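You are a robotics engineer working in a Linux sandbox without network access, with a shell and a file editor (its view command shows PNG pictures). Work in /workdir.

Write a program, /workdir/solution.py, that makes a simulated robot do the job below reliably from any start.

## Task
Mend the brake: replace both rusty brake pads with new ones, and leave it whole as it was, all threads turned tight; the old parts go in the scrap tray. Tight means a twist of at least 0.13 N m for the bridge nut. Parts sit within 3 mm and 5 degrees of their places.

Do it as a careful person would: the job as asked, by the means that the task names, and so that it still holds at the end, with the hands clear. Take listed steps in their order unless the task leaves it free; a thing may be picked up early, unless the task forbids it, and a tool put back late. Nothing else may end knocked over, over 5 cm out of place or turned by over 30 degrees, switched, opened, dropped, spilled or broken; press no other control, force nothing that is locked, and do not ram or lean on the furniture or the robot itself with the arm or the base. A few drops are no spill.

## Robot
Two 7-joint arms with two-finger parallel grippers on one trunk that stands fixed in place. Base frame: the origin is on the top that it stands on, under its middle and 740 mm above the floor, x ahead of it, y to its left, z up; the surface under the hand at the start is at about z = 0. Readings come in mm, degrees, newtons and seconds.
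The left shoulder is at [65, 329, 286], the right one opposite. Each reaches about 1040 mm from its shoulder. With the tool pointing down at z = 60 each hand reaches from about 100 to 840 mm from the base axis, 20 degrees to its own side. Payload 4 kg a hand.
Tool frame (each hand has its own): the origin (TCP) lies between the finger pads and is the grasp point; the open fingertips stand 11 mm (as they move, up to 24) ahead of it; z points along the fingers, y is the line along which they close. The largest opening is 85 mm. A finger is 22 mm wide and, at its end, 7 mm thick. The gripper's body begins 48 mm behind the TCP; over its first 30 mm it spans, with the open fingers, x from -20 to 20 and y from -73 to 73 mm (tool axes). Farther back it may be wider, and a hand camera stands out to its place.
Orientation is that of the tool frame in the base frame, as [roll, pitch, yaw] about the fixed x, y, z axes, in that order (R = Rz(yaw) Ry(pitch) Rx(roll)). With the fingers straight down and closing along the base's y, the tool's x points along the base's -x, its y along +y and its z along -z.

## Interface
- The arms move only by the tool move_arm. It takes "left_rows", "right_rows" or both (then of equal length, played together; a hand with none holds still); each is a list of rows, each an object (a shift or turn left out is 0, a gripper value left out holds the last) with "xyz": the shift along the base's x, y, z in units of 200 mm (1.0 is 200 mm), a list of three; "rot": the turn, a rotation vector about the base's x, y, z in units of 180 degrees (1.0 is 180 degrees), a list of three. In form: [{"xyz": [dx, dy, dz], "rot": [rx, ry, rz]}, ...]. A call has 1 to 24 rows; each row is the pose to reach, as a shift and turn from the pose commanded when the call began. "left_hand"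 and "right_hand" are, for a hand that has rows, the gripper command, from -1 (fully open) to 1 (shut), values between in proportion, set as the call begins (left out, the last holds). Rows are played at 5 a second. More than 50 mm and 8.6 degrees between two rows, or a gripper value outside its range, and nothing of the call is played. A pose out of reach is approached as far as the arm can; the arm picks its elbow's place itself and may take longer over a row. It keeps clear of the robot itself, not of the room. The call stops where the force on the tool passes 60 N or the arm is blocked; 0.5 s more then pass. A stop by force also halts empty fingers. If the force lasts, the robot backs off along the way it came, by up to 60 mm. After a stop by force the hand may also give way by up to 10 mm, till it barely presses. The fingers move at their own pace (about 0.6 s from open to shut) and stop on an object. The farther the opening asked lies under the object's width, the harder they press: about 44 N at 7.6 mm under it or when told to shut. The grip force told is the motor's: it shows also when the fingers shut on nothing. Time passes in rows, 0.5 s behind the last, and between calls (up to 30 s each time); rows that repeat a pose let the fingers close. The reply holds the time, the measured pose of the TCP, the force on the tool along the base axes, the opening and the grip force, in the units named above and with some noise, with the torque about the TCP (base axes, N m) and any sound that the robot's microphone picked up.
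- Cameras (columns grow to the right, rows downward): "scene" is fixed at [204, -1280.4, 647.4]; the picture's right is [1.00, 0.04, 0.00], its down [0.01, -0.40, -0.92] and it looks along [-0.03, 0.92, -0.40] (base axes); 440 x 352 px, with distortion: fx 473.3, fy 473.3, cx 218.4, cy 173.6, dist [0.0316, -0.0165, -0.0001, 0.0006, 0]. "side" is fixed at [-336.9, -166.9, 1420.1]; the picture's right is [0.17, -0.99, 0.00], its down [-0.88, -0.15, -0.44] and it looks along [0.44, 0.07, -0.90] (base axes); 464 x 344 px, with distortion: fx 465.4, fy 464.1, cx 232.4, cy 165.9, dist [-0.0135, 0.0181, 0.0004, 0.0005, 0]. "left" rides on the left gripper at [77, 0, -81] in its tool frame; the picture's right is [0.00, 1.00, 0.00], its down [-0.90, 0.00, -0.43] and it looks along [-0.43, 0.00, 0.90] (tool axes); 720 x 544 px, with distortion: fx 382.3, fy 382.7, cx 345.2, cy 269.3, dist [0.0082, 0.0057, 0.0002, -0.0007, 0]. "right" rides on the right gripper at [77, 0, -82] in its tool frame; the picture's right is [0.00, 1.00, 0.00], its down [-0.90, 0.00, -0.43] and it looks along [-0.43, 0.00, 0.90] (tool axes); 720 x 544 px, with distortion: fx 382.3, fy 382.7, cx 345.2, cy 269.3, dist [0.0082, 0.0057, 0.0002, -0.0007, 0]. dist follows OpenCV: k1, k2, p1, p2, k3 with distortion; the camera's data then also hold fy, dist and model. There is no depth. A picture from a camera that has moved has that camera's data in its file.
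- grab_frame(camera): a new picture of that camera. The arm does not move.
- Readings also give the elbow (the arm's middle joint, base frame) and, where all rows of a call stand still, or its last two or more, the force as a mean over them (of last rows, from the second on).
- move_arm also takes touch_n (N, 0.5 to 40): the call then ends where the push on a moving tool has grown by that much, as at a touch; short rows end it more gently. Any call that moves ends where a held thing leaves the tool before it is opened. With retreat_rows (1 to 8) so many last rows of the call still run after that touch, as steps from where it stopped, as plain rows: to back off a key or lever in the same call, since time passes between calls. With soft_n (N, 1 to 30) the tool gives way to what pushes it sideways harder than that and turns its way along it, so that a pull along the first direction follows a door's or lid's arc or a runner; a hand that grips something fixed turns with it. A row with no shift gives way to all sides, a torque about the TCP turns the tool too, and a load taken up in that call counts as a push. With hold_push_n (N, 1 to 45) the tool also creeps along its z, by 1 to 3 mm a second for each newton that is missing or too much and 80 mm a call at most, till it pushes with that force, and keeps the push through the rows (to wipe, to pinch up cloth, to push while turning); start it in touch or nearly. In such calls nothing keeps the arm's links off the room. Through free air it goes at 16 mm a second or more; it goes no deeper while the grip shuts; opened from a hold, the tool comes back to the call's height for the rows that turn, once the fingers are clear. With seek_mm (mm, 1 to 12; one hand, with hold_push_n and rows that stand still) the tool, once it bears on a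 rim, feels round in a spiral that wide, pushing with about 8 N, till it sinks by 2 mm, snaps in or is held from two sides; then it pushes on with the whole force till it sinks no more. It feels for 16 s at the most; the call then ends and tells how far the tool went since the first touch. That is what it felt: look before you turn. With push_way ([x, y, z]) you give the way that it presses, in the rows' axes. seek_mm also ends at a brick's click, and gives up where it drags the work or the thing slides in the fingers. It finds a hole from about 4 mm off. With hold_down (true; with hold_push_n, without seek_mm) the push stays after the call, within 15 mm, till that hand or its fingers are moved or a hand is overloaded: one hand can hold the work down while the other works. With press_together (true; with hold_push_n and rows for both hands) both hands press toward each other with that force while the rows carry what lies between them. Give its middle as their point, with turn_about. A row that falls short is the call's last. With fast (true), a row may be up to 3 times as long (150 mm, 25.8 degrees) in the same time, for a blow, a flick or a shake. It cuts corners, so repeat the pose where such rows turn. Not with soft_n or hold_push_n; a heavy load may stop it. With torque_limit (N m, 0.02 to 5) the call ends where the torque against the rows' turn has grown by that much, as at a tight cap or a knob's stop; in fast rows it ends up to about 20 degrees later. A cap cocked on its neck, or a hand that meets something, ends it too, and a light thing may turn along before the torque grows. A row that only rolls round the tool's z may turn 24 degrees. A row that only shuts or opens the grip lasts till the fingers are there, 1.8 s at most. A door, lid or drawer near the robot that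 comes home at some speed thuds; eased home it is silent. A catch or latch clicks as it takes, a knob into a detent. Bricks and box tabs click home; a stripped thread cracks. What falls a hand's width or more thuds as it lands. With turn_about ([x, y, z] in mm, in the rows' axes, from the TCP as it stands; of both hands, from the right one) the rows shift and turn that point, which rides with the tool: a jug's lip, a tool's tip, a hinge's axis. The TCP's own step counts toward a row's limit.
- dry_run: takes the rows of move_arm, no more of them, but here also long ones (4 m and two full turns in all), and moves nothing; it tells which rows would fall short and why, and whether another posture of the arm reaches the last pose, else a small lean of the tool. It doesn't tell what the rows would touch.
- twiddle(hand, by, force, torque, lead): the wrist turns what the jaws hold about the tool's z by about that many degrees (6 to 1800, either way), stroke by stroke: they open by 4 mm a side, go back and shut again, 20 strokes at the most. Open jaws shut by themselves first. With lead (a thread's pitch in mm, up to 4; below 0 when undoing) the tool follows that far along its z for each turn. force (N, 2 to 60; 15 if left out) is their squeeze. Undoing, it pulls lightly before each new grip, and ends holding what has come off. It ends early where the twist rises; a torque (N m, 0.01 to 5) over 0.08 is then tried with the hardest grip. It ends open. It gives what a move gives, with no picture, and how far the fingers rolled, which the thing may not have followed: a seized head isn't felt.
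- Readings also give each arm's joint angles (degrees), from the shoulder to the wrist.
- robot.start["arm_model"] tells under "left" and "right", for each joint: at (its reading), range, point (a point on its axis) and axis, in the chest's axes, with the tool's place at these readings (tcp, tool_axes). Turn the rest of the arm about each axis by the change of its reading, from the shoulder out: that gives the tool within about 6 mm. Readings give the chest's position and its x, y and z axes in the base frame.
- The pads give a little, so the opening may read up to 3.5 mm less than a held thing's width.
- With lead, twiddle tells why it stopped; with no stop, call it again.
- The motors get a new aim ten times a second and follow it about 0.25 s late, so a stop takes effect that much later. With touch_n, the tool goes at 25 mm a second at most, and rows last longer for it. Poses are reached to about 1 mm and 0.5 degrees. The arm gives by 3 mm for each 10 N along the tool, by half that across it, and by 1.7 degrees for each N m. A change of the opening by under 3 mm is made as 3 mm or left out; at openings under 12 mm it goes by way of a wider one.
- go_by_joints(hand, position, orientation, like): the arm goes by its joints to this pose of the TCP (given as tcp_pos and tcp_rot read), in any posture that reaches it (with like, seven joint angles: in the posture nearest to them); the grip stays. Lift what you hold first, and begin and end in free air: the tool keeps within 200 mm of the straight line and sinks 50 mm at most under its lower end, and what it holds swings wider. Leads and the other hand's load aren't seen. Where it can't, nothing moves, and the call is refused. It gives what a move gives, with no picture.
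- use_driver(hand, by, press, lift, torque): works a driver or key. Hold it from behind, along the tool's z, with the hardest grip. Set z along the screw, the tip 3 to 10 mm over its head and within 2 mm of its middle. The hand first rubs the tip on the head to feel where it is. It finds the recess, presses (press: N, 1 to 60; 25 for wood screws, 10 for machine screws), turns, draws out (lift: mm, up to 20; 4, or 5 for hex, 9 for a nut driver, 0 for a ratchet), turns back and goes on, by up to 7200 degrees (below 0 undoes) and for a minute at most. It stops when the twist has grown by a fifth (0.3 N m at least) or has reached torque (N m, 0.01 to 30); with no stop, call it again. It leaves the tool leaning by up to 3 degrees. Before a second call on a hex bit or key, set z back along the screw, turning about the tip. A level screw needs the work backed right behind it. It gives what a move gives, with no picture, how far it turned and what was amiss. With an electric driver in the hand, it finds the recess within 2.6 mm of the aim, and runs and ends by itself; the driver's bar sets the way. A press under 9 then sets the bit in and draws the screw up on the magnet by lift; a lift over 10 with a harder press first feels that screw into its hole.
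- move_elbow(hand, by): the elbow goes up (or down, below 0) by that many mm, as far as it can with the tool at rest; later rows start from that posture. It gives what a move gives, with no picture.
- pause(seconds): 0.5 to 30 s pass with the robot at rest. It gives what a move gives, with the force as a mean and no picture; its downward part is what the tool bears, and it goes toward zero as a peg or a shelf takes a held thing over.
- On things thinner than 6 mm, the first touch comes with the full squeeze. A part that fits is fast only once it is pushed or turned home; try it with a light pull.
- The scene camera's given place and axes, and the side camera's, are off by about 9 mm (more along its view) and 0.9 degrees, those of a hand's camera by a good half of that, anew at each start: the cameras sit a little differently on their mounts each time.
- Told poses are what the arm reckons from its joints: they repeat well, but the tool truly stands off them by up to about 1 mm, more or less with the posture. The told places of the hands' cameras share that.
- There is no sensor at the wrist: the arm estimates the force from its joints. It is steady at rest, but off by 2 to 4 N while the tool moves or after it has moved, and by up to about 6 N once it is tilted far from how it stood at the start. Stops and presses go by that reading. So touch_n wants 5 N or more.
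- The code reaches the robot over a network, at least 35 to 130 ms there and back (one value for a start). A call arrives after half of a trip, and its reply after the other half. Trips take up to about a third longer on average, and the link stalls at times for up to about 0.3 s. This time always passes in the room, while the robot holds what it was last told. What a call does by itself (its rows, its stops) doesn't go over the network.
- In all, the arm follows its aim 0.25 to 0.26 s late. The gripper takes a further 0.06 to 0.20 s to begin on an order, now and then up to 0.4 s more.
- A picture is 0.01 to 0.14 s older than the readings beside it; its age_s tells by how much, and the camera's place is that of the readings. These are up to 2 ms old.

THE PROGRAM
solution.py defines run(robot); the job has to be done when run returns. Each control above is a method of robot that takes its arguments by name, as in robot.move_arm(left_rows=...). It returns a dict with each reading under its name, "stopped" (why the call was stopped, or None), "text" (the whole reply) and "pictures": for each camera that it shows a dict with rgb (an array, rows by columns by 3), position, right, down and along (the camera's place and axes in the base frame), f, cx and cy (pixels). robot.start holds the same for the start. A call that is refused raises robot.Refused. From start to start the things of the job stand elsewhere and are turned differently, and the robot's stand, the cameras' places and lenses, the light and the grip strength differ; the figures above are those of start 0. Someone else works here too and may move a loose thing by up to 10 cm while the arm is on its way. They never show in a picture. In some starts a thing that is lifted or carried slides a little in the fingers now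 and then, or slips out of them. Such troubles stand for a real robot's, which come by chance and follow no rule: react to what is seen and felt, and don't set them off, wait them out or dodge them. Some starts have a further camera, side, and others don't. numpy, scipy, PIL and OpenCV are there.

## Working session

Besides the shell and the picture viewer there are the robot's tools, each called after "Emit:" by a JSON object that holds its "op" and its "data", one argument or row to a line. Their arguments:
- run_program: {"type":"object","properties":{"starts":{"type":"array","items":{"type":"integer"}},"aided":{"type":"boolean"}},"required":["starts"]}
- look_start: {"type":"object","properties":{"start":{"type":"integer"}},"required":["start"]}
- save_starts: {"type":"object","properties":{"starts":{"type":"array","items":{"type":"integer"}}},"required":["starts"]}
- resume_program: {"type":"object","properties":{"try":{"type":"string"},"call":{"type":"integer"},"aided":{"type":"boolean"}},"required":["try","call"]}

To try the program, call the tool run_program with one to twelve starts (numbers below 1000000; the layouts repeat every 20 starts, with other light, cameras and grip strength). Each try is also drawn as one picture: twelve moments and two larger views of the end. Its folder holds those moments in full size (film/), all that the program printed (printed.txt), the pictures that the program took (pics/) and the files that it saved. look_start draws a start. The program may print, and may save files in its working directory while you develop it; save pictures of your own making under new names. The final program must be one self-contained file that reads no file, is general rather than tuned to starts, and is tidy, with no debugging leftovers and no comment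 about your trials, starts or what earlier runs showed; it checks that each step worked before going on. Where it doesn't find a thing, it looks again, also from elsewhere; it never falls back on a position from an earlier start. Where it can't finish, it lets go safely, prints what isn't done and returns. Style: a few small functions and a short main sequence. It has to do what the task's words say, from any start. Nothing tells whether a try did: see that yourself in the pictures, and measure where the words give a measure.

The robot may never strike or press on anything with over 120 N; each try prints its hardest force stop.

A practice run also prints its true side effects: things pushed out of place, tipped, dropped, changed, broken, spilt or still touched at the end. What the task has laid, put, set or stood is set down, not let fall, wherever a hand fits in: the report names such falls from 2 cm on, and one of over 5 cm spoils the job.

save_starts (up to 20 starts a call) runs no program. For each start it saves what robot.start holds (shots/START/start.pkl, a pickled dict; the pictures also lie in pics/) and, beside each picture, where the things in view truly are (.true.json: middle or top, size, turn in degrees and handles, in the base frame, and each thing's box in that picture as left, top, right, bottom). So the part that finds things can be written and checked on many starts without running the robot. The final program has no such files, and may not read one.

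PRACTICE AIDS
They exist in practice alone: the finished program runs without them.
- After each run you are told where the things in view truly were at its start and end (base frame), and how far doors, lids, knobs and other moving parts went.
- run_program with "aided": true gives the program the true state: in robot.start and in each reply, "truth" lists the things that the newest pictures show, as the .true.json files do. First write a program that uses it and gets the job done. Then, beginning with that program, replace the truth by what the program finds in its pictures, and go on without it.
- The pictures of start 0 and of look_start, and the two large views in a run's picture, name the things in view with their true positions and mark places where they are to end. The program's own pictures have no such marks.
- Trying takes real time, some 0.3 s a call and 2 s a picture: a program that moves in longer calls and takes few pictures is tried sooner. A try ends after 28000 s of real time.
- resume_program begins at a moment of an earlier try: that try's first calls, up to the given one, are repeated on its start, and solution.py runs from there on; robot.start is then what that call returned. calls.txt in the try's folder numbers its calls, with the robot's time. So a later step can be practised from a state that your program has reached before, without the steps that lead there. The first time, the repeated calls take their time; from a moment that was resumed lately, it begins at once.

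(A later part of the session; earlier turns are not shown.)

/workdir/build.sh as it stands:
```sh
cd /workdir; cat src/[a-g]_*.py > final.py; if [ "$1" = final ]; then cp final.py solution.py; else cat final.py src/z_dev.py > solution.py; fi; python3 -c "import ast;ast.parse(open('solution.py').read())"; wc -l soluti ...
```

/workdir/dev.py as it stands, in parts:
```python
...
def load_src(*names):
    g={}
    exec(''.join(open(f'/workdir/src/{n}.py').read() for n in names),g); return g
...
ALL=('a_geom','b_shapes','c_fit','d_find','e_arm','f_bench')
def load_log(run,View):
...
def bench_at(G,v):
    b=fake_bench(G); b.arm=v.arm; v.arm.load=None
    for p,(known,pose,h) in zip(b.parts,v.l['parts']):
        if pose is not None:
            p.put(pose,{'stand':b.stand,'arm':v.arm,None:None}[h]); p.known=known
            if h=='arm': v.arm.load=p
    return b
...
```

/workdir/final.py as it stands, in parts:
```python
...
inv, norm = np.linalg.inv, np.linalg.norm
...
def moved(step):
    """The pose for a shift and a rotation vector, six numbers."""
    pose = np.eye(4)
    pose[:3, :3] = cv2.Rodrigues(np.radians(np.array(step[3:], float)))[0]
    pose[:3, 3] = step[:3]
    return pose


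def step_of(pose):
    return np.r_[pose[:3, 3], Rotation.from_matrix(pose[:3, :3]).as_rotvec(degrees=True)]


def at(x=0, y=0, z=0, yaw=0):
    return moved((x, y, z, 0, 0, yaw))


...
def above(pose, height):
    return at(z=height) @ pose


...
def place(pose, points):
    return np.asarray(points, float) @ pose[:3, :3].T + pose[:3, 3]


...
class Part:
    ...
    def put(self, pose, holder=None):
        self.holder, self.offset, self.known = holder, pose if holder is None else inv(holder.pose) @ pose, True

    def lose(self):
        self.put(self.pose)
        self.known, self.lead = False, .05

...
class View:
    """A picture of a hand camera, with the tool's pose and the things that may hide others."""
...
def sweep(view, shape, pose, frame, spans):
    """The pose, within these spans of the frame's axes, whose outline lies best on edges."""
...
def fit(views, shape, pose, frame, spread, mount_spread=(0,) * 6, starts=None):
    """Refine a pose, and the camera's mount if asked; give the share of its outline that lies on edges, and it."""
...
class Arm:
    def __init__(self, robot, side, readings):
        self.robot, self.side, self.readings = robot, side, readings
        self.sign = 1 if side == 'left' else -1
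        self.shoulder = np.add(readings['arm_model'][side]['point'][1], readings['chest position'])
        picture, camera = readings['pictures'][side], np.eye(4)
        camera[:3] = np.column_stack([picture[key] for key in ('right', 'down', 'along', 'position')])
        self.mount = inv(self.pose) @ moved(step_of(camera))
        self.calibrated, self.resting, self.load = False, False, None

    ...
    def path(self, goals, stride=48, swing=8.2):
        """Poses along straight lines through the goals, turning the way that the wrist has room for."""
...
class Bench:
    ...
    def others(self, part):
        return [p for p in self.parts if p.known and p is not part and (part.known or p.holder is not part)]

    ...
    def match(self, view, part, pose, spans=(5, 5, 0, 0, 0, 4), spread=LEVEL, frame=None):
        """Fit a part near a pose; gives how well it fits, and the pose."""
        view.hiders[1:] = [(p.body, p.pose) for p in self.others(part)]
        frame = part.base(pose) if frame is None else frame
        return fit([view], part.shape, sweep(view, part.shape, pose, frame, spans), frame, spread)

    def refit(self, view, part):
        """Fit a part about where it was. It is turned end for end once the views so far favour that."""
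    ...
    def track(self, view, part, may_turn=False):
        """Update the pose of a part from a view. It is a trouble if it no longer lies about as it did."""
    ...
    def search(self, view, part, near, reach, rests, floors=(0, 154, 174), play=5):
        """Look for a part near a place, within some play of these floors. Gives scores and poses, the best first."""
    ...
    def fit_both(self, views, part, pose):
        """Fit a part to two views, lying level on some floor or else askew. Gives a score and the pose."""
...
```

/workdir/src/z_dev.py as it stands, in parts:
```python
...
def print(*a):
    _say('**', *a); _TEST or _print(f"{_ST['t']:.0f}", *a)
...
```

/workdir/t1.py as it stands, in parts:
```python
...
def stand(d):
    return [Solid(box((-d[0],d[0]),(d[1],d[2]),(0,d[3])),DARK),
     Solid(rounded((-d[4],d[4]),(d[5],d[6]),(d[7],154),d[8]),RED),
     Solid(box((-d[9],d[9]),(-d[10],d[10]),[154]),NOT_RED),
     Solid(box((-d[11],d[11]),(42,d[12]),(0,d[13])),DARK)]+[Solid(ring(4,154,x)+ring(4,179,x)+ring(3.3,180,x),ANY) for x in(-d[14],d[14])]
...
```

View /workdir/v/o.png

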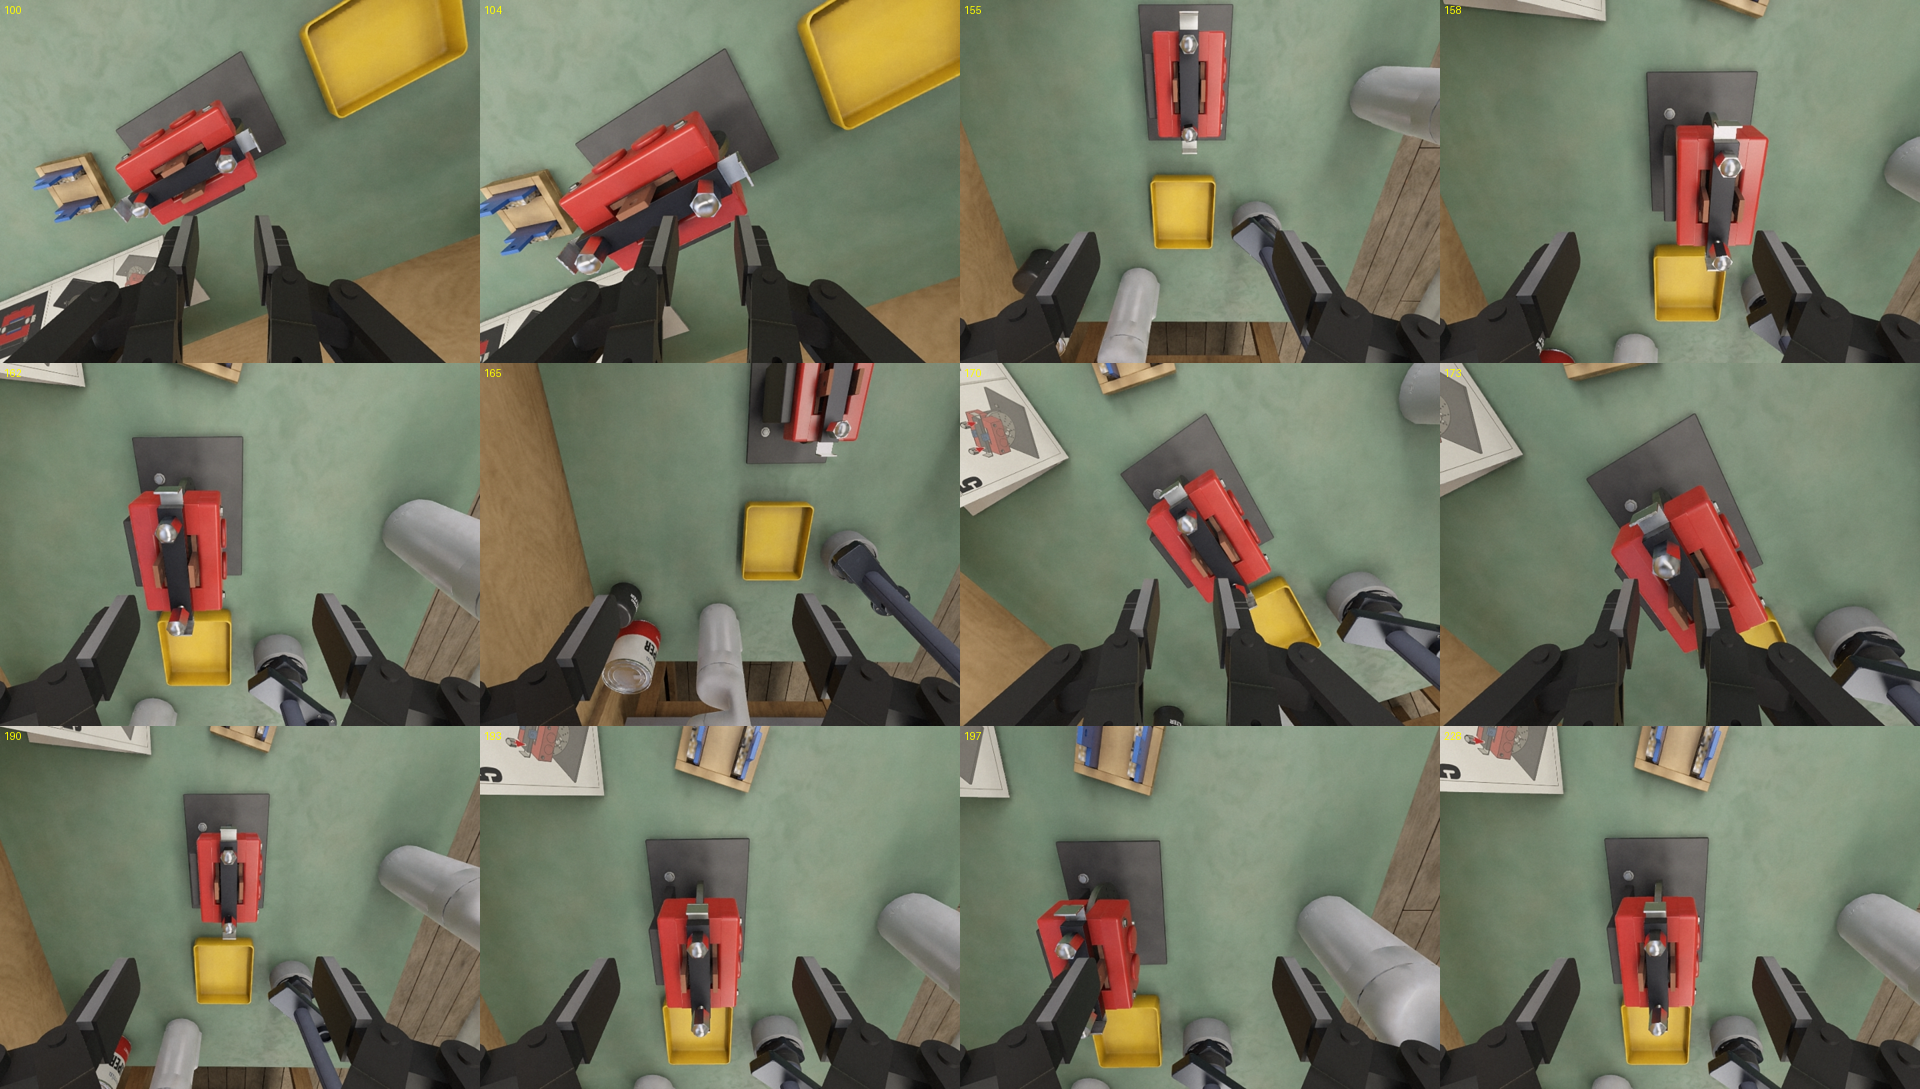

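```bash
cd /workdir; cat t22.py; cat > rp.py <<'E'
"""Replay helper for runs of the clean build: rebuild views from the saved pictures."""
import json, glob, os, sys, numpy as np, importlib.util
from PIL import Image
def load(src='final.py'):
    spec = importlib.util.spec_from_file_location('m', src); m = importlib.util.module_from_spec(spec); spec.loader.exec_module(m); return m
def pic(run, name):
    j = json.load(open(f'runs/{run}/pics/{name}.json')); j['rgb'] = np.array(Image.open(f'runs/{run}/pics/{name}.png').convert('RGB')); return j
def cam(m, j):
    c = np.eye(4); c[:3] = np.column_stack([j[k] for k in ('right', 'down', 'along', 'position')]); return m.moved(m.step_of(c))
class FakeArm:
    def __init__(s, m):
        c = np.eye(4); c[:3] = np.column_stack([[0, 1, 0], [-.9026, 0, -.4305], [-.4305, 0, .9026], [77, 0, -81.3]])
        s.told = m.moved(m.step_of(c)); s.mount = s.told.copy(); s.opening = 85; s.load = None; s.side = 'left'
def setup(m, run, x, y, yaw):
    b = m.Bench.__new__(m.Bench); old = m.Arm; m.Arm = lambda *a: FakeArm(m)
    b.__init__(type('R', (), dict(start={}))); m.Arm = old
    arm = b.arm
    def view(i, opening=85):
        j = pic(run, f'{i:03d}_left'); arm.pose = cam(m, j) @ m.inv(arm.told); arm.opening = opening; return m.View(j, arm)
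    b.stand.put(m.at(x, y, 0, yaw))
    for part, seat in zip([b.clip, b.bridge, *b.nuts, *b.old_pads], [m.CLIP_SEAT, m.BRIDGE_SEAT, *m.NUT_SEATS, *m.PAD_SEATS]): b.seat(part, seat)
    ids = sorted(int(os.path.basename(f)[:3]) for f in glob.glob(f'runs/{run}/pics/*_left.png'))[2:6]
    views, starts = [], []
    for i in ids:
        v = view(i); views.append(v); v.hiders[1:] = [(p.body, p.pose) for p in b.others(b.stand)]
        rough = m.sweep(v, m.STAND, b.stand.pose, b.stand.pose, (16, 16, 0, 0, 0, 0))
        starts.append(b.match(v, b.stand, rough, (4, 4, 0, 0, 0, 2), (5, 5, 6, 1, 1, 2), m.above(b.stand.pose, 154))[1])
    q, pose = m.fit(views, m.STAND, b.stand.pose, b.stand.pose, (20, 20, 0, 0, 0, 5), (5, 5, 6, 1, 1, 1), starts)
    b.stand.put(pose); print('calibrated', round(q, 2), m.step_of(pose).round(1))
    return b, view
E
cat > t30.py <<'E'
from rp import *
m = load(); np.set_printoptions(suppress=True)
b, view = setup(m, '028_start49', 318, -106, -45)
nut = b.nuts[0]; nut.seat = m.at(-47, 0, 175.5); nut.put(b.stand.pose @ m.at(-47, 0, 215)); nut.lose()
rel = lambda p: (m.inv(b.stand.pose) @ p)[:3, 3].round(1)
for i in (155, 190, 218, 257, 291):
    print(i, [(round(s, 2), rel(p), round(p[2, 2])) for s, p in b.search(view(i), nut, nut.pose[:3, 3], 500, nut.rests)[:5]])
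for pair in ((158, 162), (193, 197), (305, 308), (361, 364), (404, 407)):
    vs = [view(i) for i in pair]
    for x in (-47, 47):
        R = b.search(vs[0], nut, m.place(b.stand.pose, (x, 0, 174)), 60, nut.rests)
        print(pair, x, [(round(s, 2), rel(p), round(p[2, 2]), round(f[0], 2), rel(f[1])) for s, p in R[:3] for f in [b.fit_both(vs, nut, p)]])
E
time python3 t30.py
```

```text
# t22.py RUN:n1:n2:part:x:y  replay measure on two views
from dev import *
G=load_src(*ALL); ims=[]; inv=np.linalg.inv
for a in sys.argv[1:]:
    run,n1,n2,k,x,y=a.split(':'); L,V=load_log(run,G['View']); vs=[V[int(n1)],V[int(n2)]]; vs[1].arm=vs[0].arm
    b=bench_at(G,vs[0]); part=b.parts[PI[k]]; it=iter(vs); b.look_down=lambda *a:next(it)
    F=b.fit_both
    def fb(vs,part,pose):
        r=F(vs,part,pose); print('  ',round(r[0],2),round(part.tilt(pose)),'>',round(part.tilt(r[1])),part.rests.index(part.rest_of(r[1])) if 0 else '',(inv(b.stand.pose)@r[1])[:3,3],[round(float(G['cover'](v,part,r[1])),2) for v in vs]); return r
    b.fit_both=fb
    s,p=b.measure(part,G['place'](b.stand.pose,(float(x),float(y),0)))
    print(a,round(s,2),'tilt',round(part.tilt(p)),(inv(b.stand.pose)@p)[:3,3],[round(G['cover'](v,part,p),2) for v in vs],[len(v.outline(part.shape,p)[0]) for v in vs])
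    for v in vs: ims.append(draw(v,[(part.shape,p)],300,S=2))
    for v in vs: ims.append(cv2.resize(np.dstack([(G['patches'](v,part.colour)[0]*255).astype(np.uint8)]*3),(300,300)))
sheet(ims,4)
calibrated 0.81 [ 318.4 -105.2    0.     0.     0.   -44.4]
155 [(np.float64(0.91), array([-53.6,   8.7, 162.2]), 0), (np.float64(0.88), array([-50.9,  -2.6, 155. ]), 1), (np.float64(0.86), array([ 65.9,  10. , 162.2]), 0), (np.float64(0.84), array([ 64.7, -10.9, 162.1]), 0), (np.float64(0.83), array([-55.7, -11.8, 162.1]), 0)]
190 [(np.float64(1.07), array([ 88.2, -62.7,   8.2]), 0), (np.float64(1.02), array([108.7, -61.8,   8.2]), 0), (np.float64(0.9), array([ 68.2, -11.7, 162.4]), 0), (np.float64(0.88), array([-337.7, -195. ,    9.1]), 0), (np.float64(0.87), array([104.2, -60.7,   0.5]), 1)]
218 [(np.float64(1.0), array([100.8, -61.8,  -0. ]), 1), (np.float64(0.96), array([ 89. , -68.8,   8.5]), 0), (np.float64(0.87), array([297.1, 322.3,   8.6]), 0), (np.float64(0.85), array([ 67.1, -12.8, 161.8]), 0), (np.float64(0.79), array([ 66.1,   8.3, 162.6]), 0)]
257 [(np.float64(0.82), array([-373.6, -163.1,    8.9]), 0), (np.float64(0.81), array([-338. , -154.7,    0. ]), 1), (np.float64(0.67), array([-353.9, -157.6,    9.1]), 0), (np.float64(0.38), array([62.7, 36.6,  8.6]), 0), (np.float64(0.33), array([56. , 45.4, -0.1]), 1)]
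291 [(np.float64(1.13), array([-337.9, -191.2,    9.1]), 0), (np.float64(1.05), array([ 87.2, -63.5,   8.2]), 0), (np.float64(1.03), array([ 66.9, -11.8, 161.1]), 0), (np.float64(0.92), array([101.6, -60.7,   0.3]), 1), (np.float64(0.92), array([-427.1, -231.3,    0.4]), 1)]
(158, 162) -47 [(np.float64(0.95), array([-49.1,  -2.9, 173.9]), 1, np.float64(0.91), array([-48.6,  -2.8, 174.8])), (np.float64(0.92), array([-41.5,  -1.6, 182.5]), 0, np.float64(0.82), array([-41.7,  -1.7, 182.5])), (np.float64(0.77), array([-61.8,  -3. , 182.9]), 0, np.float64(0.28), array([-63.7,  -4.1, 162.6]))]
(158, 162) 47 [(np.float64(0.98), array([ 49.1,   0.2, 174.1]), 1, np.float64(0.94), array([ 45.3,  -1.6, 166.3])), (np.float64(0.67), array([ 36.5,  -1. , 183.1]), 0, np.float64(0.38), array([ 42.1,   0.4, 162.6])), (np.float64(0.64), array([ 48.7,   0.8, 173. ]), 1, np.float64(0.74), array([ 45.8,  -1.1, 166.1]))]
(193, 197) -47 [(np.float64(1.01), array([-74.6, -11.7, 162. ]), 0, np.float64(0.72), array([-73.8, -11.8, 162.6])), (np.float64(1.0), array([-50.8,  -3.4, 172.8]), 1, np.float64(0.89), array([-46.5,  -3.3, 176. ])), (np.float64(0.94), array([-89. ,   3. , 162.3]), 0, np.float64(0.67), array([-88.3,   3. , 162.6]))]
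(193, 197) 47 [(np.float64(0.83), array([ 85.2,   8.3, 183.2]), 0, np.float64(0.49), array([ 77.4,   8.3, 162.6])), (np.float64(0.8), array([ 73.2, -12.2, 163. ]), 0, np.float64(0.57), array([ 77.3, -12.4, 162.6])), (np.float64(0.79), array([ 73.9,   8.6, 163. ]), 0, np.float64(0.58), array([ 73.3,   8.4, 162.6]))]
(305, 308) -47 [(np.float64(0.86), array([ 17.6, -19.7, 182.7]), 0, np.float64(0.25), array([ 25.9, -22.6, 162.6])), (np.float64(0.8), array([ -3.5, -20.2, 182.9]), 0, np.float64(0.31), array([  5.3, -23. , 162.6])), (np.float32(0.75), array([-46.5, -20. ,   8.6]), 0, np.float32(0.34), array([-46.5, -20. ,  16.1]))]
(305, 308) 47 [(np.float64(0.87), array([ 16.3, -19.9, 183.1]), 0, np.float64(0.23), array([ 25. , -22.7, 162.6])), (np.float64(0.86), array([ 17.6, -19.7, 182.7]), 0, np.float64(0.25), array([ 25.9, -22.6, 162.6])), (np.float64(0.83), array([ -3.8, -19.8, 183.2]), 0, np.float64(0.29), array([  4.1, -22.9, 162.6]))]
(361, 364) -47 [(np.float64(0.74), array([ -6.9, -26.6, 162. ]), 0, np.float64(0.51), array([ -8.1, -21.3, 180.4])), (np.float32(0.73), array([-45.6, -20.6,   8.6]), 0, np.float32(0.34), array([-45.6, -20.6,  16.1])), (np.float64(0.72), array([-77.3, -10.2, 161. ]), 0, np.float64(0.66), array([-76.7,  -9.9, 162.6]))]
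(361, 364) 47 [(np.float32(0.75), array([ 37.3, -17.9,   8.6]), 0, np.float32(0.3), array([ 37.3, -17.9,  16.1])), (np.float32(0.6), array([ 49.2, -34.6,   8.6]), 0, np.float32(0.29), array([ 49.2, -34.6,  16.1])), (np.float64(0.58), array([  9. ,  47.2, 181.3]), 0, np.float64(0.31), array([ 11.6,  47. , 162.6]))]
(404, 407) -47 [(np.float64(0.84), array([ 16.4, -19.2, 183.5]), 0, np.float64(0.34), array([ 24.7, -25.1, 162.6])), (np.float64(0.84), array([-77.1, -12.4, 161.5]), 0, np.float64(0.85), array([-77.8, -10.8, 162.6])), (np.float64(0.83), array([-77.6,   8.3, 162.3]), 0, np.float64(0.79), array([-77.6,   8.3, 162.6]))]
(404, 407) 47 [(np.float64(0.85), array([ -6.7, -19.5, 182.6]), 0, np.float64(0.39), array([  2.3, -22. , 176.6])), (np.float64(0.84), array([ 16.4, -19.2, 183.5]), 0, np.float64(0.34), array([ 24.7, -25.1, 162.6])), (np.float64(0.76), array([ -4.4, -19.8, 183.3]), 0, np.float64(0.38), array([  2.2, -21.7, 177.9]))]
real	0m21.212s
user	0m21.423s
sys	0m0.176s
```

```bash
cd /workdir; cat dev.py; ls -d runs/025* | tr '\n' ' '
```

```text
import pickle,glob,sys,os,json
import numpy as np,cv2
np.set_printoptions(precision=2,suppress=True,linewidth=200)
def load_src(*names):
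    g={}
    exec(''.join(open(f'/workdir/src/{n}.py').read() for n in names),g); return g
class FakeArm: pass
def cam_pose(c):
    T=np.eye(4); T[:3,:3]=np.array([c['right'],c['down'],c['along']]).T; T[:3,3]=c['position']
    u,_,v=np.linalg.svd(T[:3,:3]); T[:3,:3]=u@v; return T
def load_run(run,View):
    L=pickle.load(open(f'/workdir/runs/{run}/log.pkl','rb'))
    fs=[f for f in sorted(glob.glob(f'/workdir/runs/{run}/pics/*.png')) if '/000_' not in f]
    arms={}; out=[]
    for l,f in zip(L,fs):
        a=arms.get(l['side'])
        if a is None: a=arms[l['side']]=FakeArm(); a.mount=np.linalg.inv(l['T'])@cam_pose(l['cam']); a.told=a.mount.copy()
        a.pose=l['T']; a.opening=l['w']
        pic=dict(l['cam'],rgb=cv2.imread(f)[...,::-1]); v=View(pic,a); v.l=l; v.raw=pic['rgb']; v.f=f; out.append(v)
    return out
def draw(v,items,crop=None,S=2,size=None):
    im=cv2.resize(np.ascontiguousarray(v.raw[...,::-1]),None,fx=S,fy=S,interpolation=cv2.INTER_CUBIC); allp=[]
    for shape,pose in items:
        pts,n,t=v.outline(shape,pose); px=v.project(pts@pose[:3,:3].T+pose[:3,3]); allp.append(px)
        for p in px: cv2.circle(im,tuple(np.round(((p+.5)*S-.5)*16).astype(int)),14,(255,255,0),-1,cv2.LINE_AA,4)
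    if crop:
        p=np.vstack(allp); c=(p.min(0)+p.max(0))/2 if len(p) else np.array([360,272]); h=int((np.ptp(p,axis=0).max()/2+15)*S) if len(p) else 200
        im=cv2.resize(cv2.getRectSubPix(im,(2*h,2*h),tuple(map(float,c*S))),(crop,crop),interpolation=cv2.INTER_AREA)
    return im
def sheet(ims,cols,f='/workdir/v/o.png'):
    ims=list(ims)
    while len(ims)%cols: ims.append(ims[0]*0)
    cv2.imwrite(f,np.vstack([np.hstack(ims[i:i+cols]) for i in range(0,len(ims),cols)]))
def bundle(G,groups,make,d,dspread,reaches=(6,4,3,2,2),mount=True,pspread=(3,3,0,0,0,2),noise=(.4,.4,.4,.06,.06,.06)):
    """groups: list of [pose, views]; make(d)->shape. Fits dims, group poses, mounts, per view noise"""
    from scipy.spatial import cKDTree
    moved,place=G['moved'],G['place']
    d=np.array(d,float); d0=d.copy(); dspread=np.array(dspread,float)
    arms=list({id(v.arm):v.arm for _,vs in groups for v in vs}.values())
    allv=[(gi,v) for gi,(_,vs) in enumerate(groups) for v in vs]
    K=len(d); n=K+6*len(arms)+6*len(groups)+6*len(allv)
    sc=np.r_[dspread,np.tile((5,5,5,1,1,1) if mount else (0,)*6,len(arms)),np.tile(pspread,len(groups)),np.tile(noise,len(allv))]
    x=np.zeros(n); m0=[a.mount.copy() for a in arms]; p0=[g[0].copy() for g in groups]; t0=[v.tool.copy() for _,v in allv]
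    for reach in reaches:
        S=make(d); Sd=[make(d+.1*np.eye(K)[k]) for k in range(K)]
        J=[];r=[];w=[]
        for vi,(gi,v) in enumerate(allv):
            P=groups[gi][0]; pts,nr,tg,cl=v.edges(S,P,reach)
            if len(pts)==0: continue
            f=lambda p,P=P,C=v.camera:((v.project(place(P,p),C)-tg)*nr).sum(1)
            r0=f(pts); j=np.zeros((len(pts),n))
            # derivative of each point by dims: from the segment it lies on
            allp=np.vstack([s.points for s in S if s.tint is not None]); own=np.concatenate([[i]*len(s.points) for i,s in enumerate(S) if s.tint is not None])
            segs=[];off=0
            for s in S:
                if s.tint is None: continue
                lp=cv2.convexHull(v.project(place(P,s.points)).astype(np.float32),returnPoints=False)[:,0]+off; off+=len(s.points); segs+=list(zip(lp,np.roll(lp,-1)))
            segs=np.array(segs); A,Bq=allp[segs[:,0]],allp[segs[:,1]]
            t=(((pts[:,None]-A)*(Bq-A)).sum(2)/(((Bq-A)**2).sum(1)+1e-9)).clip(0,1); e=np.linalg.norm(A+t[...,None]*(Bq-A)-pts[:,None],axis=2); b=e.argmin(1); t=t[np.arange(len(b)),b][:,None]
            for k in range(K):
                if dspread[k]:
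                    ap=np.vstack([s.points for s in Sd[k] if s.tint is not None]); j[:,k]=(f(ap[segs[b,0]]*(1-t)+ap[segs[b,1]]*t)-r0)/.1
            ai=[id(a) for a in arms].index(id(v.arm))
            for k in range(6):
                E=moved(.05*np.eye(6)[k])
                j[:,K+6*ai+k]=(f(pts,C=v.camera@E)-r0)/.05
                j[:,K+6*len(arms)+6*gi+k]=(f(pts,P=P@E)-r0)/.05
                j[:,K+6*len(arms)+6*len(groups)+6*vi+k]=(f(pts,C=v.tool@E@v.arm.mount)-r0)/.05
            J.append(j);r.append(r0);w.append(cl)
        J=np.vstack(J);r=np.concatenate(r);w=np.concatenate(w); fr=np.flatnonzero(sc); J=J[:,fr]; ch=np.zeros(len(fr))
        for width in np.geomspace(reach,reach/4,5):
            W=J.T*w/(1+((r+J@ch)/width)**2)**2
            ch=-np.linalg.solve(W@J+np.diag(sc[fr]**-2.),W@r+x[fr]/sc[fr]**2)
        x[fr]+=ch; d=d0+x[:K]
        for i,a in enumerate(arms): a.mount=m0[i]@moved(x[K+6*i:K+6*i+6])
        o=K+6*len(arms)
        for i,g in enumerate(groups): g[0]=p0[i]@moved(x[o+6*i:o+6*i+6])
        o+=6*len(groups)
        for i,(_,v) in enumerate(allv): v.tool=t0[i]@moved(x[o+6*i:o+6*i+6])
    e=r+J@ch
    print('dims',d,'inl',np.mean(np.abs(e)<1).round(2),'med',np.median(np.abs(e)).round(2))
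    for (_,v),t in zip(allv,t0): v.fixed=v.tool; v.tool=t
    return d,x[o:].reshape(-1,6)
def truth(v,name,near=None):
    L=[t for t in v.l['truth'] if t['name']==name]
    if not L: return None
    t=min(L,key=lambda t:0 if near is None else np.linalg.norm(np.array(t['centre'])-near))
    a=np.radians(t['yaw']); T=np.eye(4); T[:2,:2]=[[np.cos(a),-np.sin(a)],[np.sin(a),np.cos(a)]]; T[:3,3]=[*t['centre'][:2],t['foot_top_z'][0]]; return T
ALL=('a_geom','b_shapes','c_fit','d_find','e_arm','f_bench')
def load_log(run,View):
    L=pickle.load(open(f'/workdir/runs/{run}/log.pkl','rb'))
    fs=[f for f in sorted(glob.glob(f'/workdir/runs/{run}/pics/*.png')) if '/000_' not in f]; fs.sort(key=lambda f:int(f.split('/')[-1].split('_')[0]))
    V={}
    class Lazy(dict):
        def __missing__(s,n):
            l,f=V[n]; a=FakeArm(); a.mount=l['mount']; a.pose=l['T']; a.opening=l['w']; a.calibrated=True
            pic=dict(l['cam'],rgb=cv2.imread(f)[...,::-1]); v=View(pic,a); v.l=l; v.raw=pic['rgb']; v.f=f; v.n=n; return v
    for l,f in zip(L['views'],fs): V[l['n']]=(l,f)
    return L,Lazy()
def shapes(G): return {'brake':G['STAND'],'scrap tray':G['TRAY'],'bridge':G['BRIDGE'],'clip':G['CLIP'],'bridge nut':G['NUT'],'rusty pad':G['pad_shape'](G['ANY']),'new pad':G['pad_shape'](G['BLUE'])}
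def fit_image(G,V,f,size=390,pose=None):
    S=shapes(G); v=V[f['n']]; v.hiders[1:]=[(S[n],p) for n,p in f['hiders'] if n!='scrap tray']
    im=draw(v,[(S[f['name']],f['pose'] if pose is None else pose)],size,S=3); cv2.putText(im,f"{v.f.split('/')[3]} #{f['n']} q{f['q']:.2f}",(3,14),0,.5,(0,255,255),1); return im
def fake_bench(G):
    b=G['Bench'].__new__(G['Bench']); A=G['Arm']; G['Arm']=lambda *a:FakeArm()
    class R: start={}
    b.__init__(R); G['Arm']=A; return b
def centre(G,part,pose):
    p=G['corners'](part.shape); return G['place'](pose,(p.min(0)+p.max(0))/2)
def bench_at(G,v):
    b=fake_bench(G); b.arm=v.arm; v.arm.load=None
    for p,(known,pose,h) in zip(b.parts,v.l['parts']):
        if pose is not None:
            p.put(pose,{'stand':b.stand,'arm':v.arm,None:None}[h]); p.known=known
            if h=='arm': v.arm.load=p
    return b
PI=dict(stand=0,tray=1,bridge=2,clip=3,nut0=4,nut1=5,old0=6,old1=7,new0=8,new1=9)
runs/025_start35 runs/025_start36 runs/025_start37 runs/025_start38 runs/025_start39 runs/025_start40 runs/025_start41 runs/025_start42 runs/025_start43 runs/025_start44 runs/025_start45 runs/025_start46 
```

```bash
cd /workdir; cat > t31.py <<'E'
from dev import *
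from multiprocessing import Pool
G=load_src(*ALL); inv=np.linalg.inv
def one(run):
    L,V=load_log(run,G['View']); out=[]
    for l in L['views']:
        if l['parts'][0][1] is None or not l['parts'][0][0] or any(p[2]=='arm' for p in l['parts']) or l['n']<30: continue
        S=l['parts'][0][1]; t=(inv(S)@l['T'])[:3,3]
        if not 225<t[2]<330 or G['lean_of'](l['T'])>5 or not all(l['parts'][k][0] for k in (4,5)): continue
        for x in (-47,47):
            if np.hypot(t[0]-x,t[1])>35: continue
            v=V[l['n']]; b=bench_at(G,v)
            on=[n for n in b.nuts if n.holder is b.stand and abs((inv(S)@n.pose)[0,3]-x)<6]
            nut=on[0] if on else [n for n in b.nuts if n.holder is not b.stand][0]
            z=nut.pose[2,3] if on else 175.5
            b.seat(nut,G['at'](x,0,z,17)); b.track(v,b.stand); q,p=b.refit(v,nut)
            out.append((bool(on),int(t[2]),round(float(q),2),round(float(G['cover'](v,nut,p)),2),run,l['n']))
    return out
if __name__=='__main__':
    R=sum(Pool(4).map(one,[os.path.basename(r) for r in sorted(glob.glob('runs/02[45]_*'))]),[])
    for on in (True,False):
        for lo,hi in ((225,270),(270,330)):
            r=sorted([x for x in R if x[0]==on and lo<=x[1]<hi],key=lambda x:x[2])
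            if r: print(on,lo,len(r),'q',np.percentile([x[2] for x in r],[0,5,50,95,100]),'cover',np.percentile([x[3] for x in r],[0,5,50,95,100]),r[:2] if on else r[-2:])
E
nproc; time python3 t31.py
```

```text
2
True 225 46 q [0.37 0.39 0.5  0.75 0.78] cover [0.54 0.56 0.67 0.77 0.77] [(True, 235, 0.37, 0.54, '025_start43', 58), (True, 235, 0.38, 0.56, '025_start44', 134)]
True 270 46 q [0.47 0.47 0.54 0.65 0.69] cover [0.56 0.58 0.64 0.75 0.76] [(True, 305, 0.47, 0.64, '024_start25', 110), (True, 305, 0.47, 0.73, '024_start28', 113)]
False 270 52 q [0.07 0.16 0.26 0.4  0.43] cover [-0.09 -0.05  0.11  0.17  0.19] [(False, 288, 0.42, 0.16, '025_start35', 201), (False, 289, 0.43, 0.17, '025_start40', 199)]
real	0m24.324s
user	0m46.144s
sys	0m0.788s
```

```bash
cd /workdir; cp -r src src_v3; cp solution.py solution_028.py; python3 - <<'E'
from sub import *
import inspect; print(inspect.getsource(sub))
E
cat > t32.py <<'E'
# t32.py RUN...: pictures round each restart of a clean run
import sys,glob,os
from PIL import Image, ImageDraw
rows=[]
for run in sys.argv[1:]:
    calls=[l.split() for l in open(f'runs/{run}/calls.txt')]
    fs=sorted([f for f in glob.glob(f'runs/{run}/pics/*.png') if '/000_' not in f],key=lambda f:int(os.path.basename(f).split('_')[0]))
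    gr=[i for i,c in enumerate(calls) if c[3]=='grab_frame']
    for i in range(1,len(calls)):
        if calls[i][3]==calls[i-1][3]=='go_by_joints':
            k=sum(g<i for g in gr); print(run,'call',i,'t',calls[i][1],[c[3][:2] for c in calls[i-12:i]])
            rows.append([(f'{run[4:]} {os.path.basename(fs[j])[:3]} t{calls[gr[j]][1]}',fs[j]) for j in range(k-3,min(k+2,len(fs)))])
W,H=384,290
im=Image.new('RGB',(W*5,H*len(rows)))
for r,row in enumerate(rows):
    for c,(t,f) in enumerate(row):
        p=Image.open(f).resize((W,H)); ImageDraw.Draw(p).text((4,4),t,fill='yellow'); im.paste(p,(c*W,r*H))
im.save('v/o.png')
E
python3 t32.py 028_start54 028_start55 028_start57
```

```text
def sub(f,a,b):
    f='/workdir/src/'+f+'.py'; s=open(f).read(); assert s.count(a)==1,(f,a,s.count(a)); open(f,'w').write(s.replace(a,b))

028_start54 call 297 t 522.8 ['mo', 'mo', 'gr', 'mo', 'go', 'dr', 'mo', 'gr', 'mo', 'mo', 'mo', 'go']
028_start54 call 305 t 542.4 ['mo', 'mo', 'mo', 'go', 'go', 'dr', 'mo', 'gr', 'mo', 'mo', 'mo', 'go']
028_start54 call 371 t 646.6 ['mo', 'go', 'dr', 'mo', 'gr', 'mo', 'mo', 'gr', 'mo', 'mo', 'mo', 'go']
028_start54 call 410 t 697.1 ['gr', 'mo', 'gr', 'mo', 'mo', 'mo', 'mo', 'mo', 'mo', 'gr', 'mo', 'go']
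028_start54 call 475 t 835.7 ['mo', 'mo', 'mo', 'mo', 'mo', 'mo', 'mo', 'mo', 'mo', 'mo', 'mo', 'go']
028_start55 call 67 t 120.2 ['mo', 'mo', 'gr', 'mo', 'mo', 'mo', 'mo', 'mo', 'mo', 'mo', 'mo', 'go']
028_start55 call 405 t 714.7 ['gr', 'mo', 'gr', 'mo', 'mo', 'mo', 'mo', 'mo', 'mo', 'gr', 'mo', 'go']
028_start55 call 470 t 861.3 ['mo', 'mo', 'mo', 'mo', 'mo', 'mo', 'mo', 'mo', 'mo', 'mo', 'mo', 'go']
028_start57 call 375 t 674.0 ['mo', 'gr', 'mo', 'mo', 'mo', 'mo', 'mo', 'gr', 'mo', 'mo', 'mo', 'go']
028_start57 call 502 t 864.2 ['gr', 'mo', 'gr', 'mo', 'mo', 'mo', 'mo', 'mo', 'mo', 'gr', 'mo', 'go']
028_start57 call 566 t 1002.4 ['mo', 'mo', 'mo', 'mo', 'mo', 'mo', 'mo', 'mo', 'mo', 'mo', 'mo', 'go']
```

View /workdir/v/o.png

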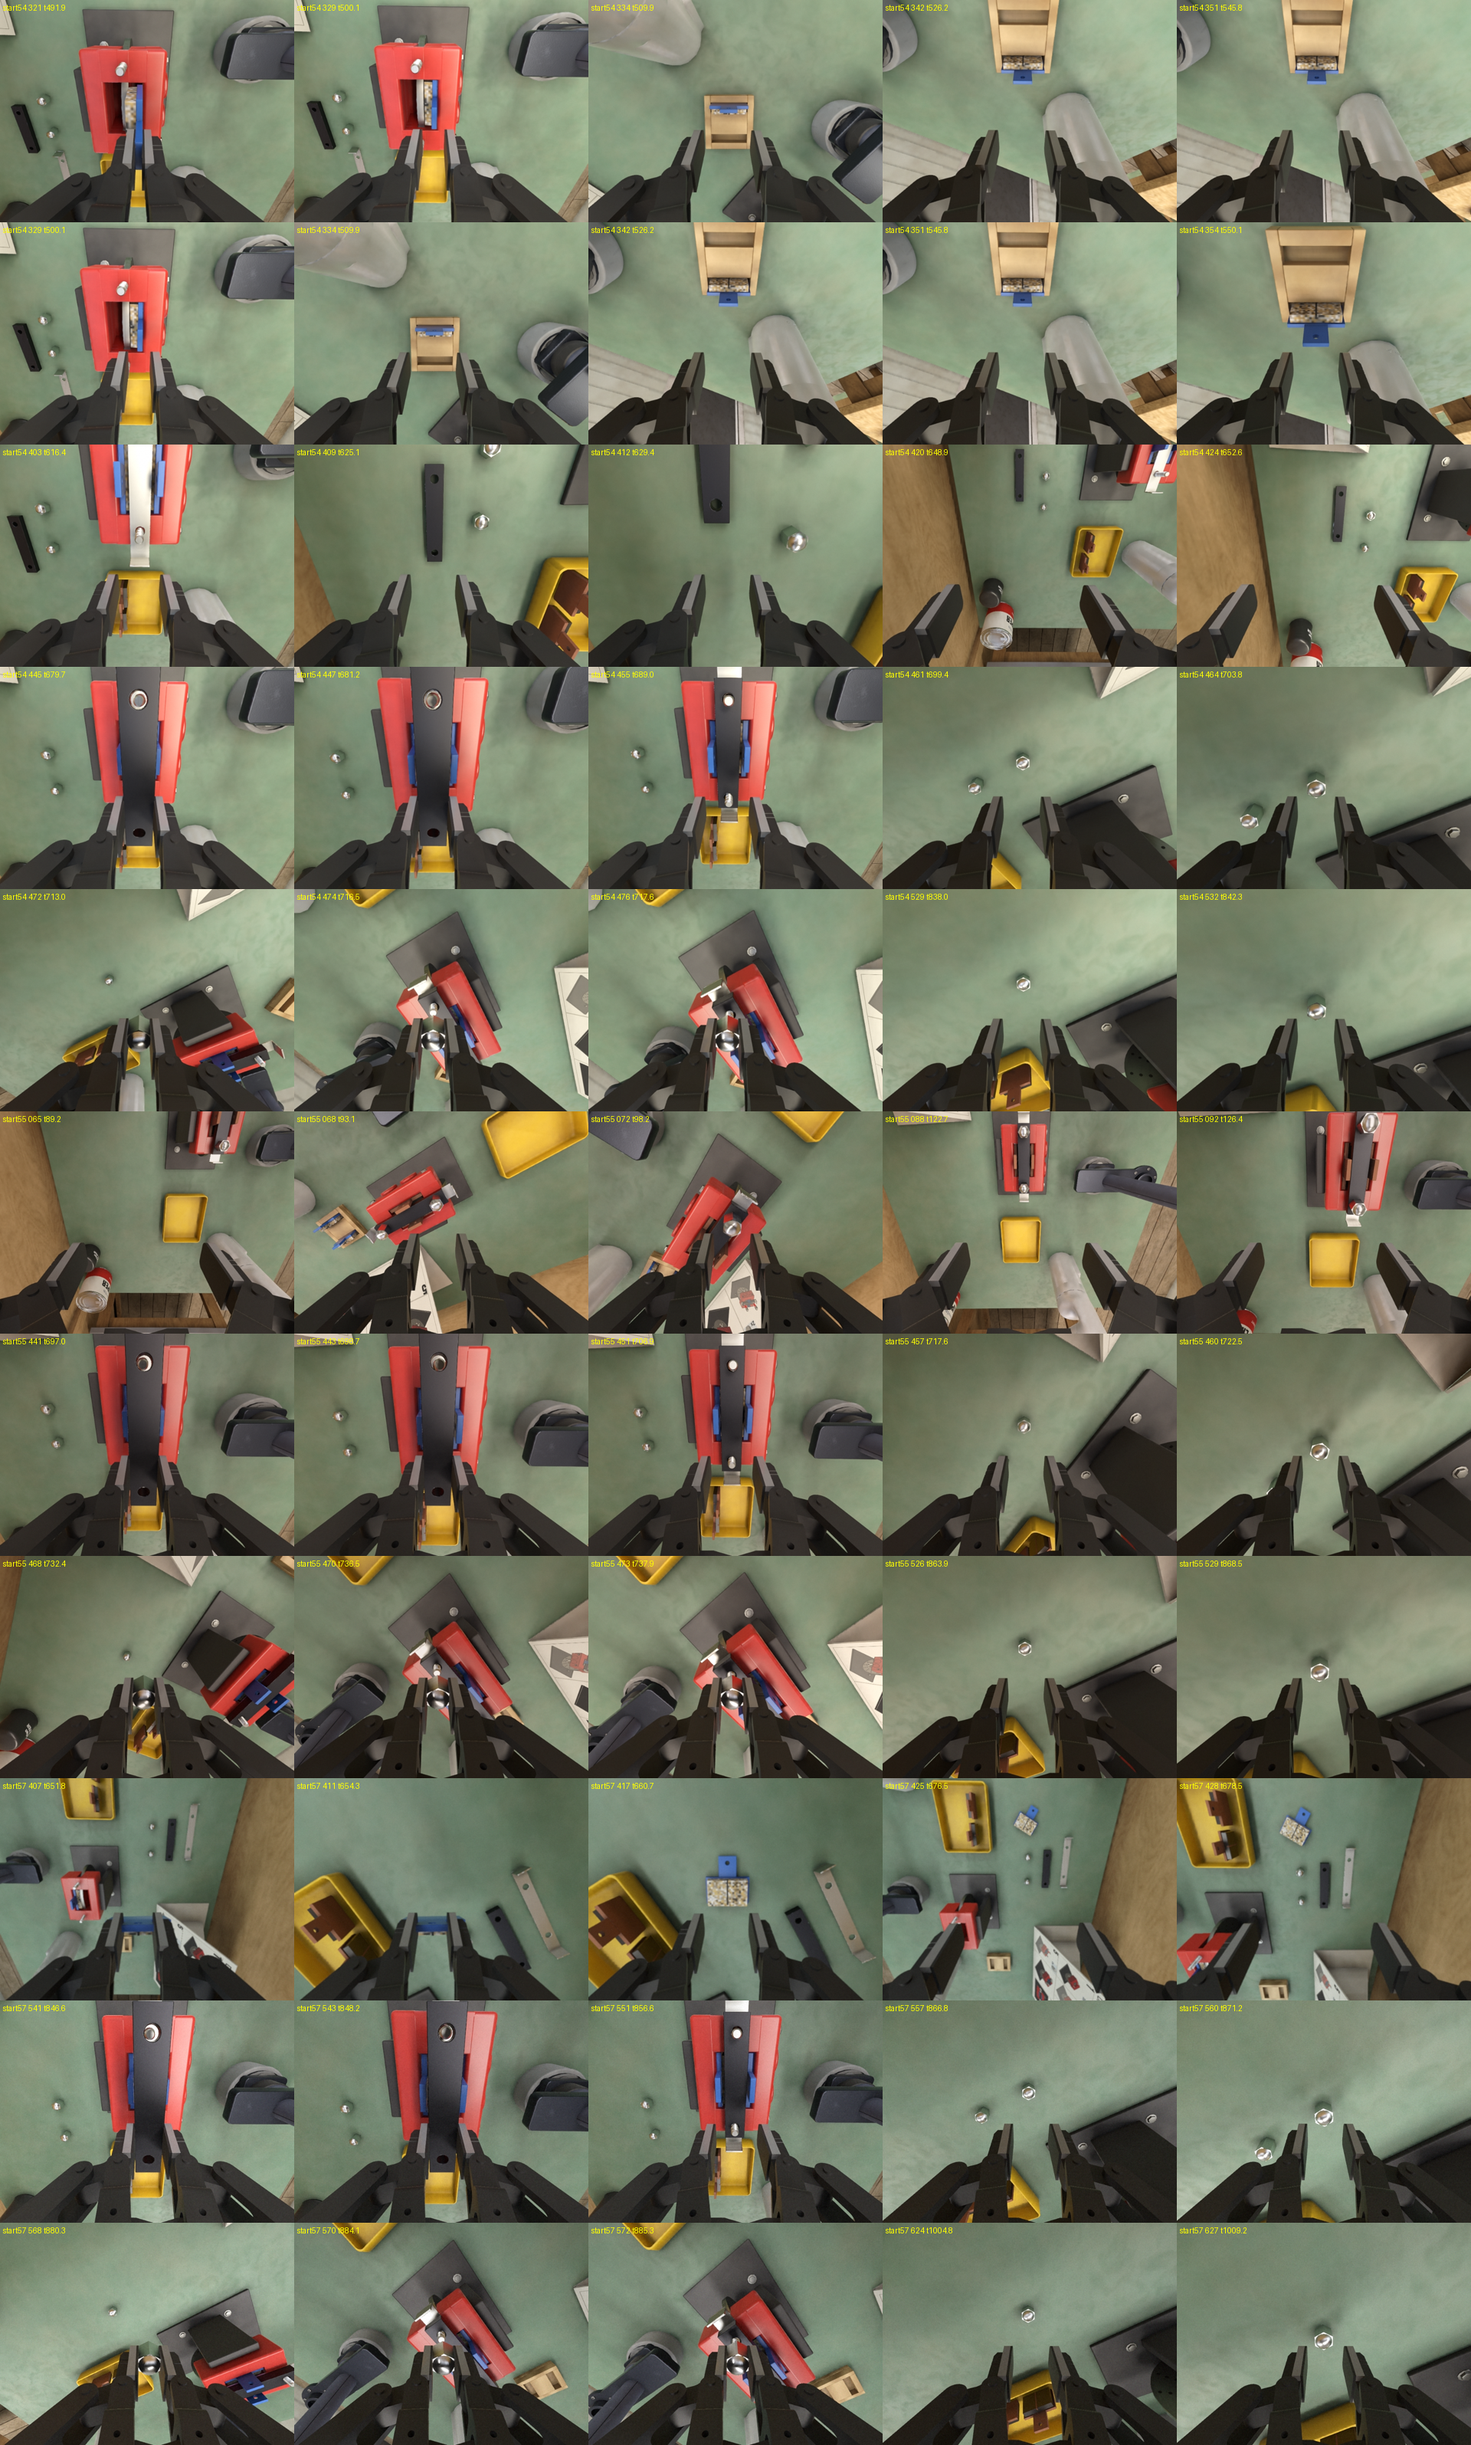

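```bash
cd /workdir; cat > t33.py <<'E'
# t33.py RUN t0 t1 [cols]: all pictures of a clean run between two times
import sys,glob,os
from PIL import Image, ImageDraw
run,t0,t1=sys.argv[1],float(sys.argv[2]),float(sys.argv[3]); C=int(sys.argv[4]) if len(sys.argv)>4 else 4
calls=[l.split() for l in open(f'runs/{run}/calls.txt')]
fs=sorted([f for f in glob.glob(f'runs/{run}/pics/*.png') if '/000_' not in f],key=lambda f:int(os.path.basename(f).split('_')[0]))
gr=[c for c in calls if c[3]=='grab_frame']; S=[(c,f) for c,f in zip(gr,fs) if t0<=float(c[1])<=t1]
W=1600//C; H=W*544//720; im=Image.new('RGB',(W*C,H*-(-len(S)//C)))
for k,(c,f) in enumerate(S):
    p=Image.open(f).resize((W,H)); ImageDraw.Draw(p).text((4,4),f'{os.path.basename(f)[:-4]} #{c[0]} t{c[1]}',fill='yellow'); im.paste(p,(k%C*W,k//C*H))
im.save('v/o.png')
E
python3 t33.py 028_start57 500 650 5
```

```text
(no output)
```

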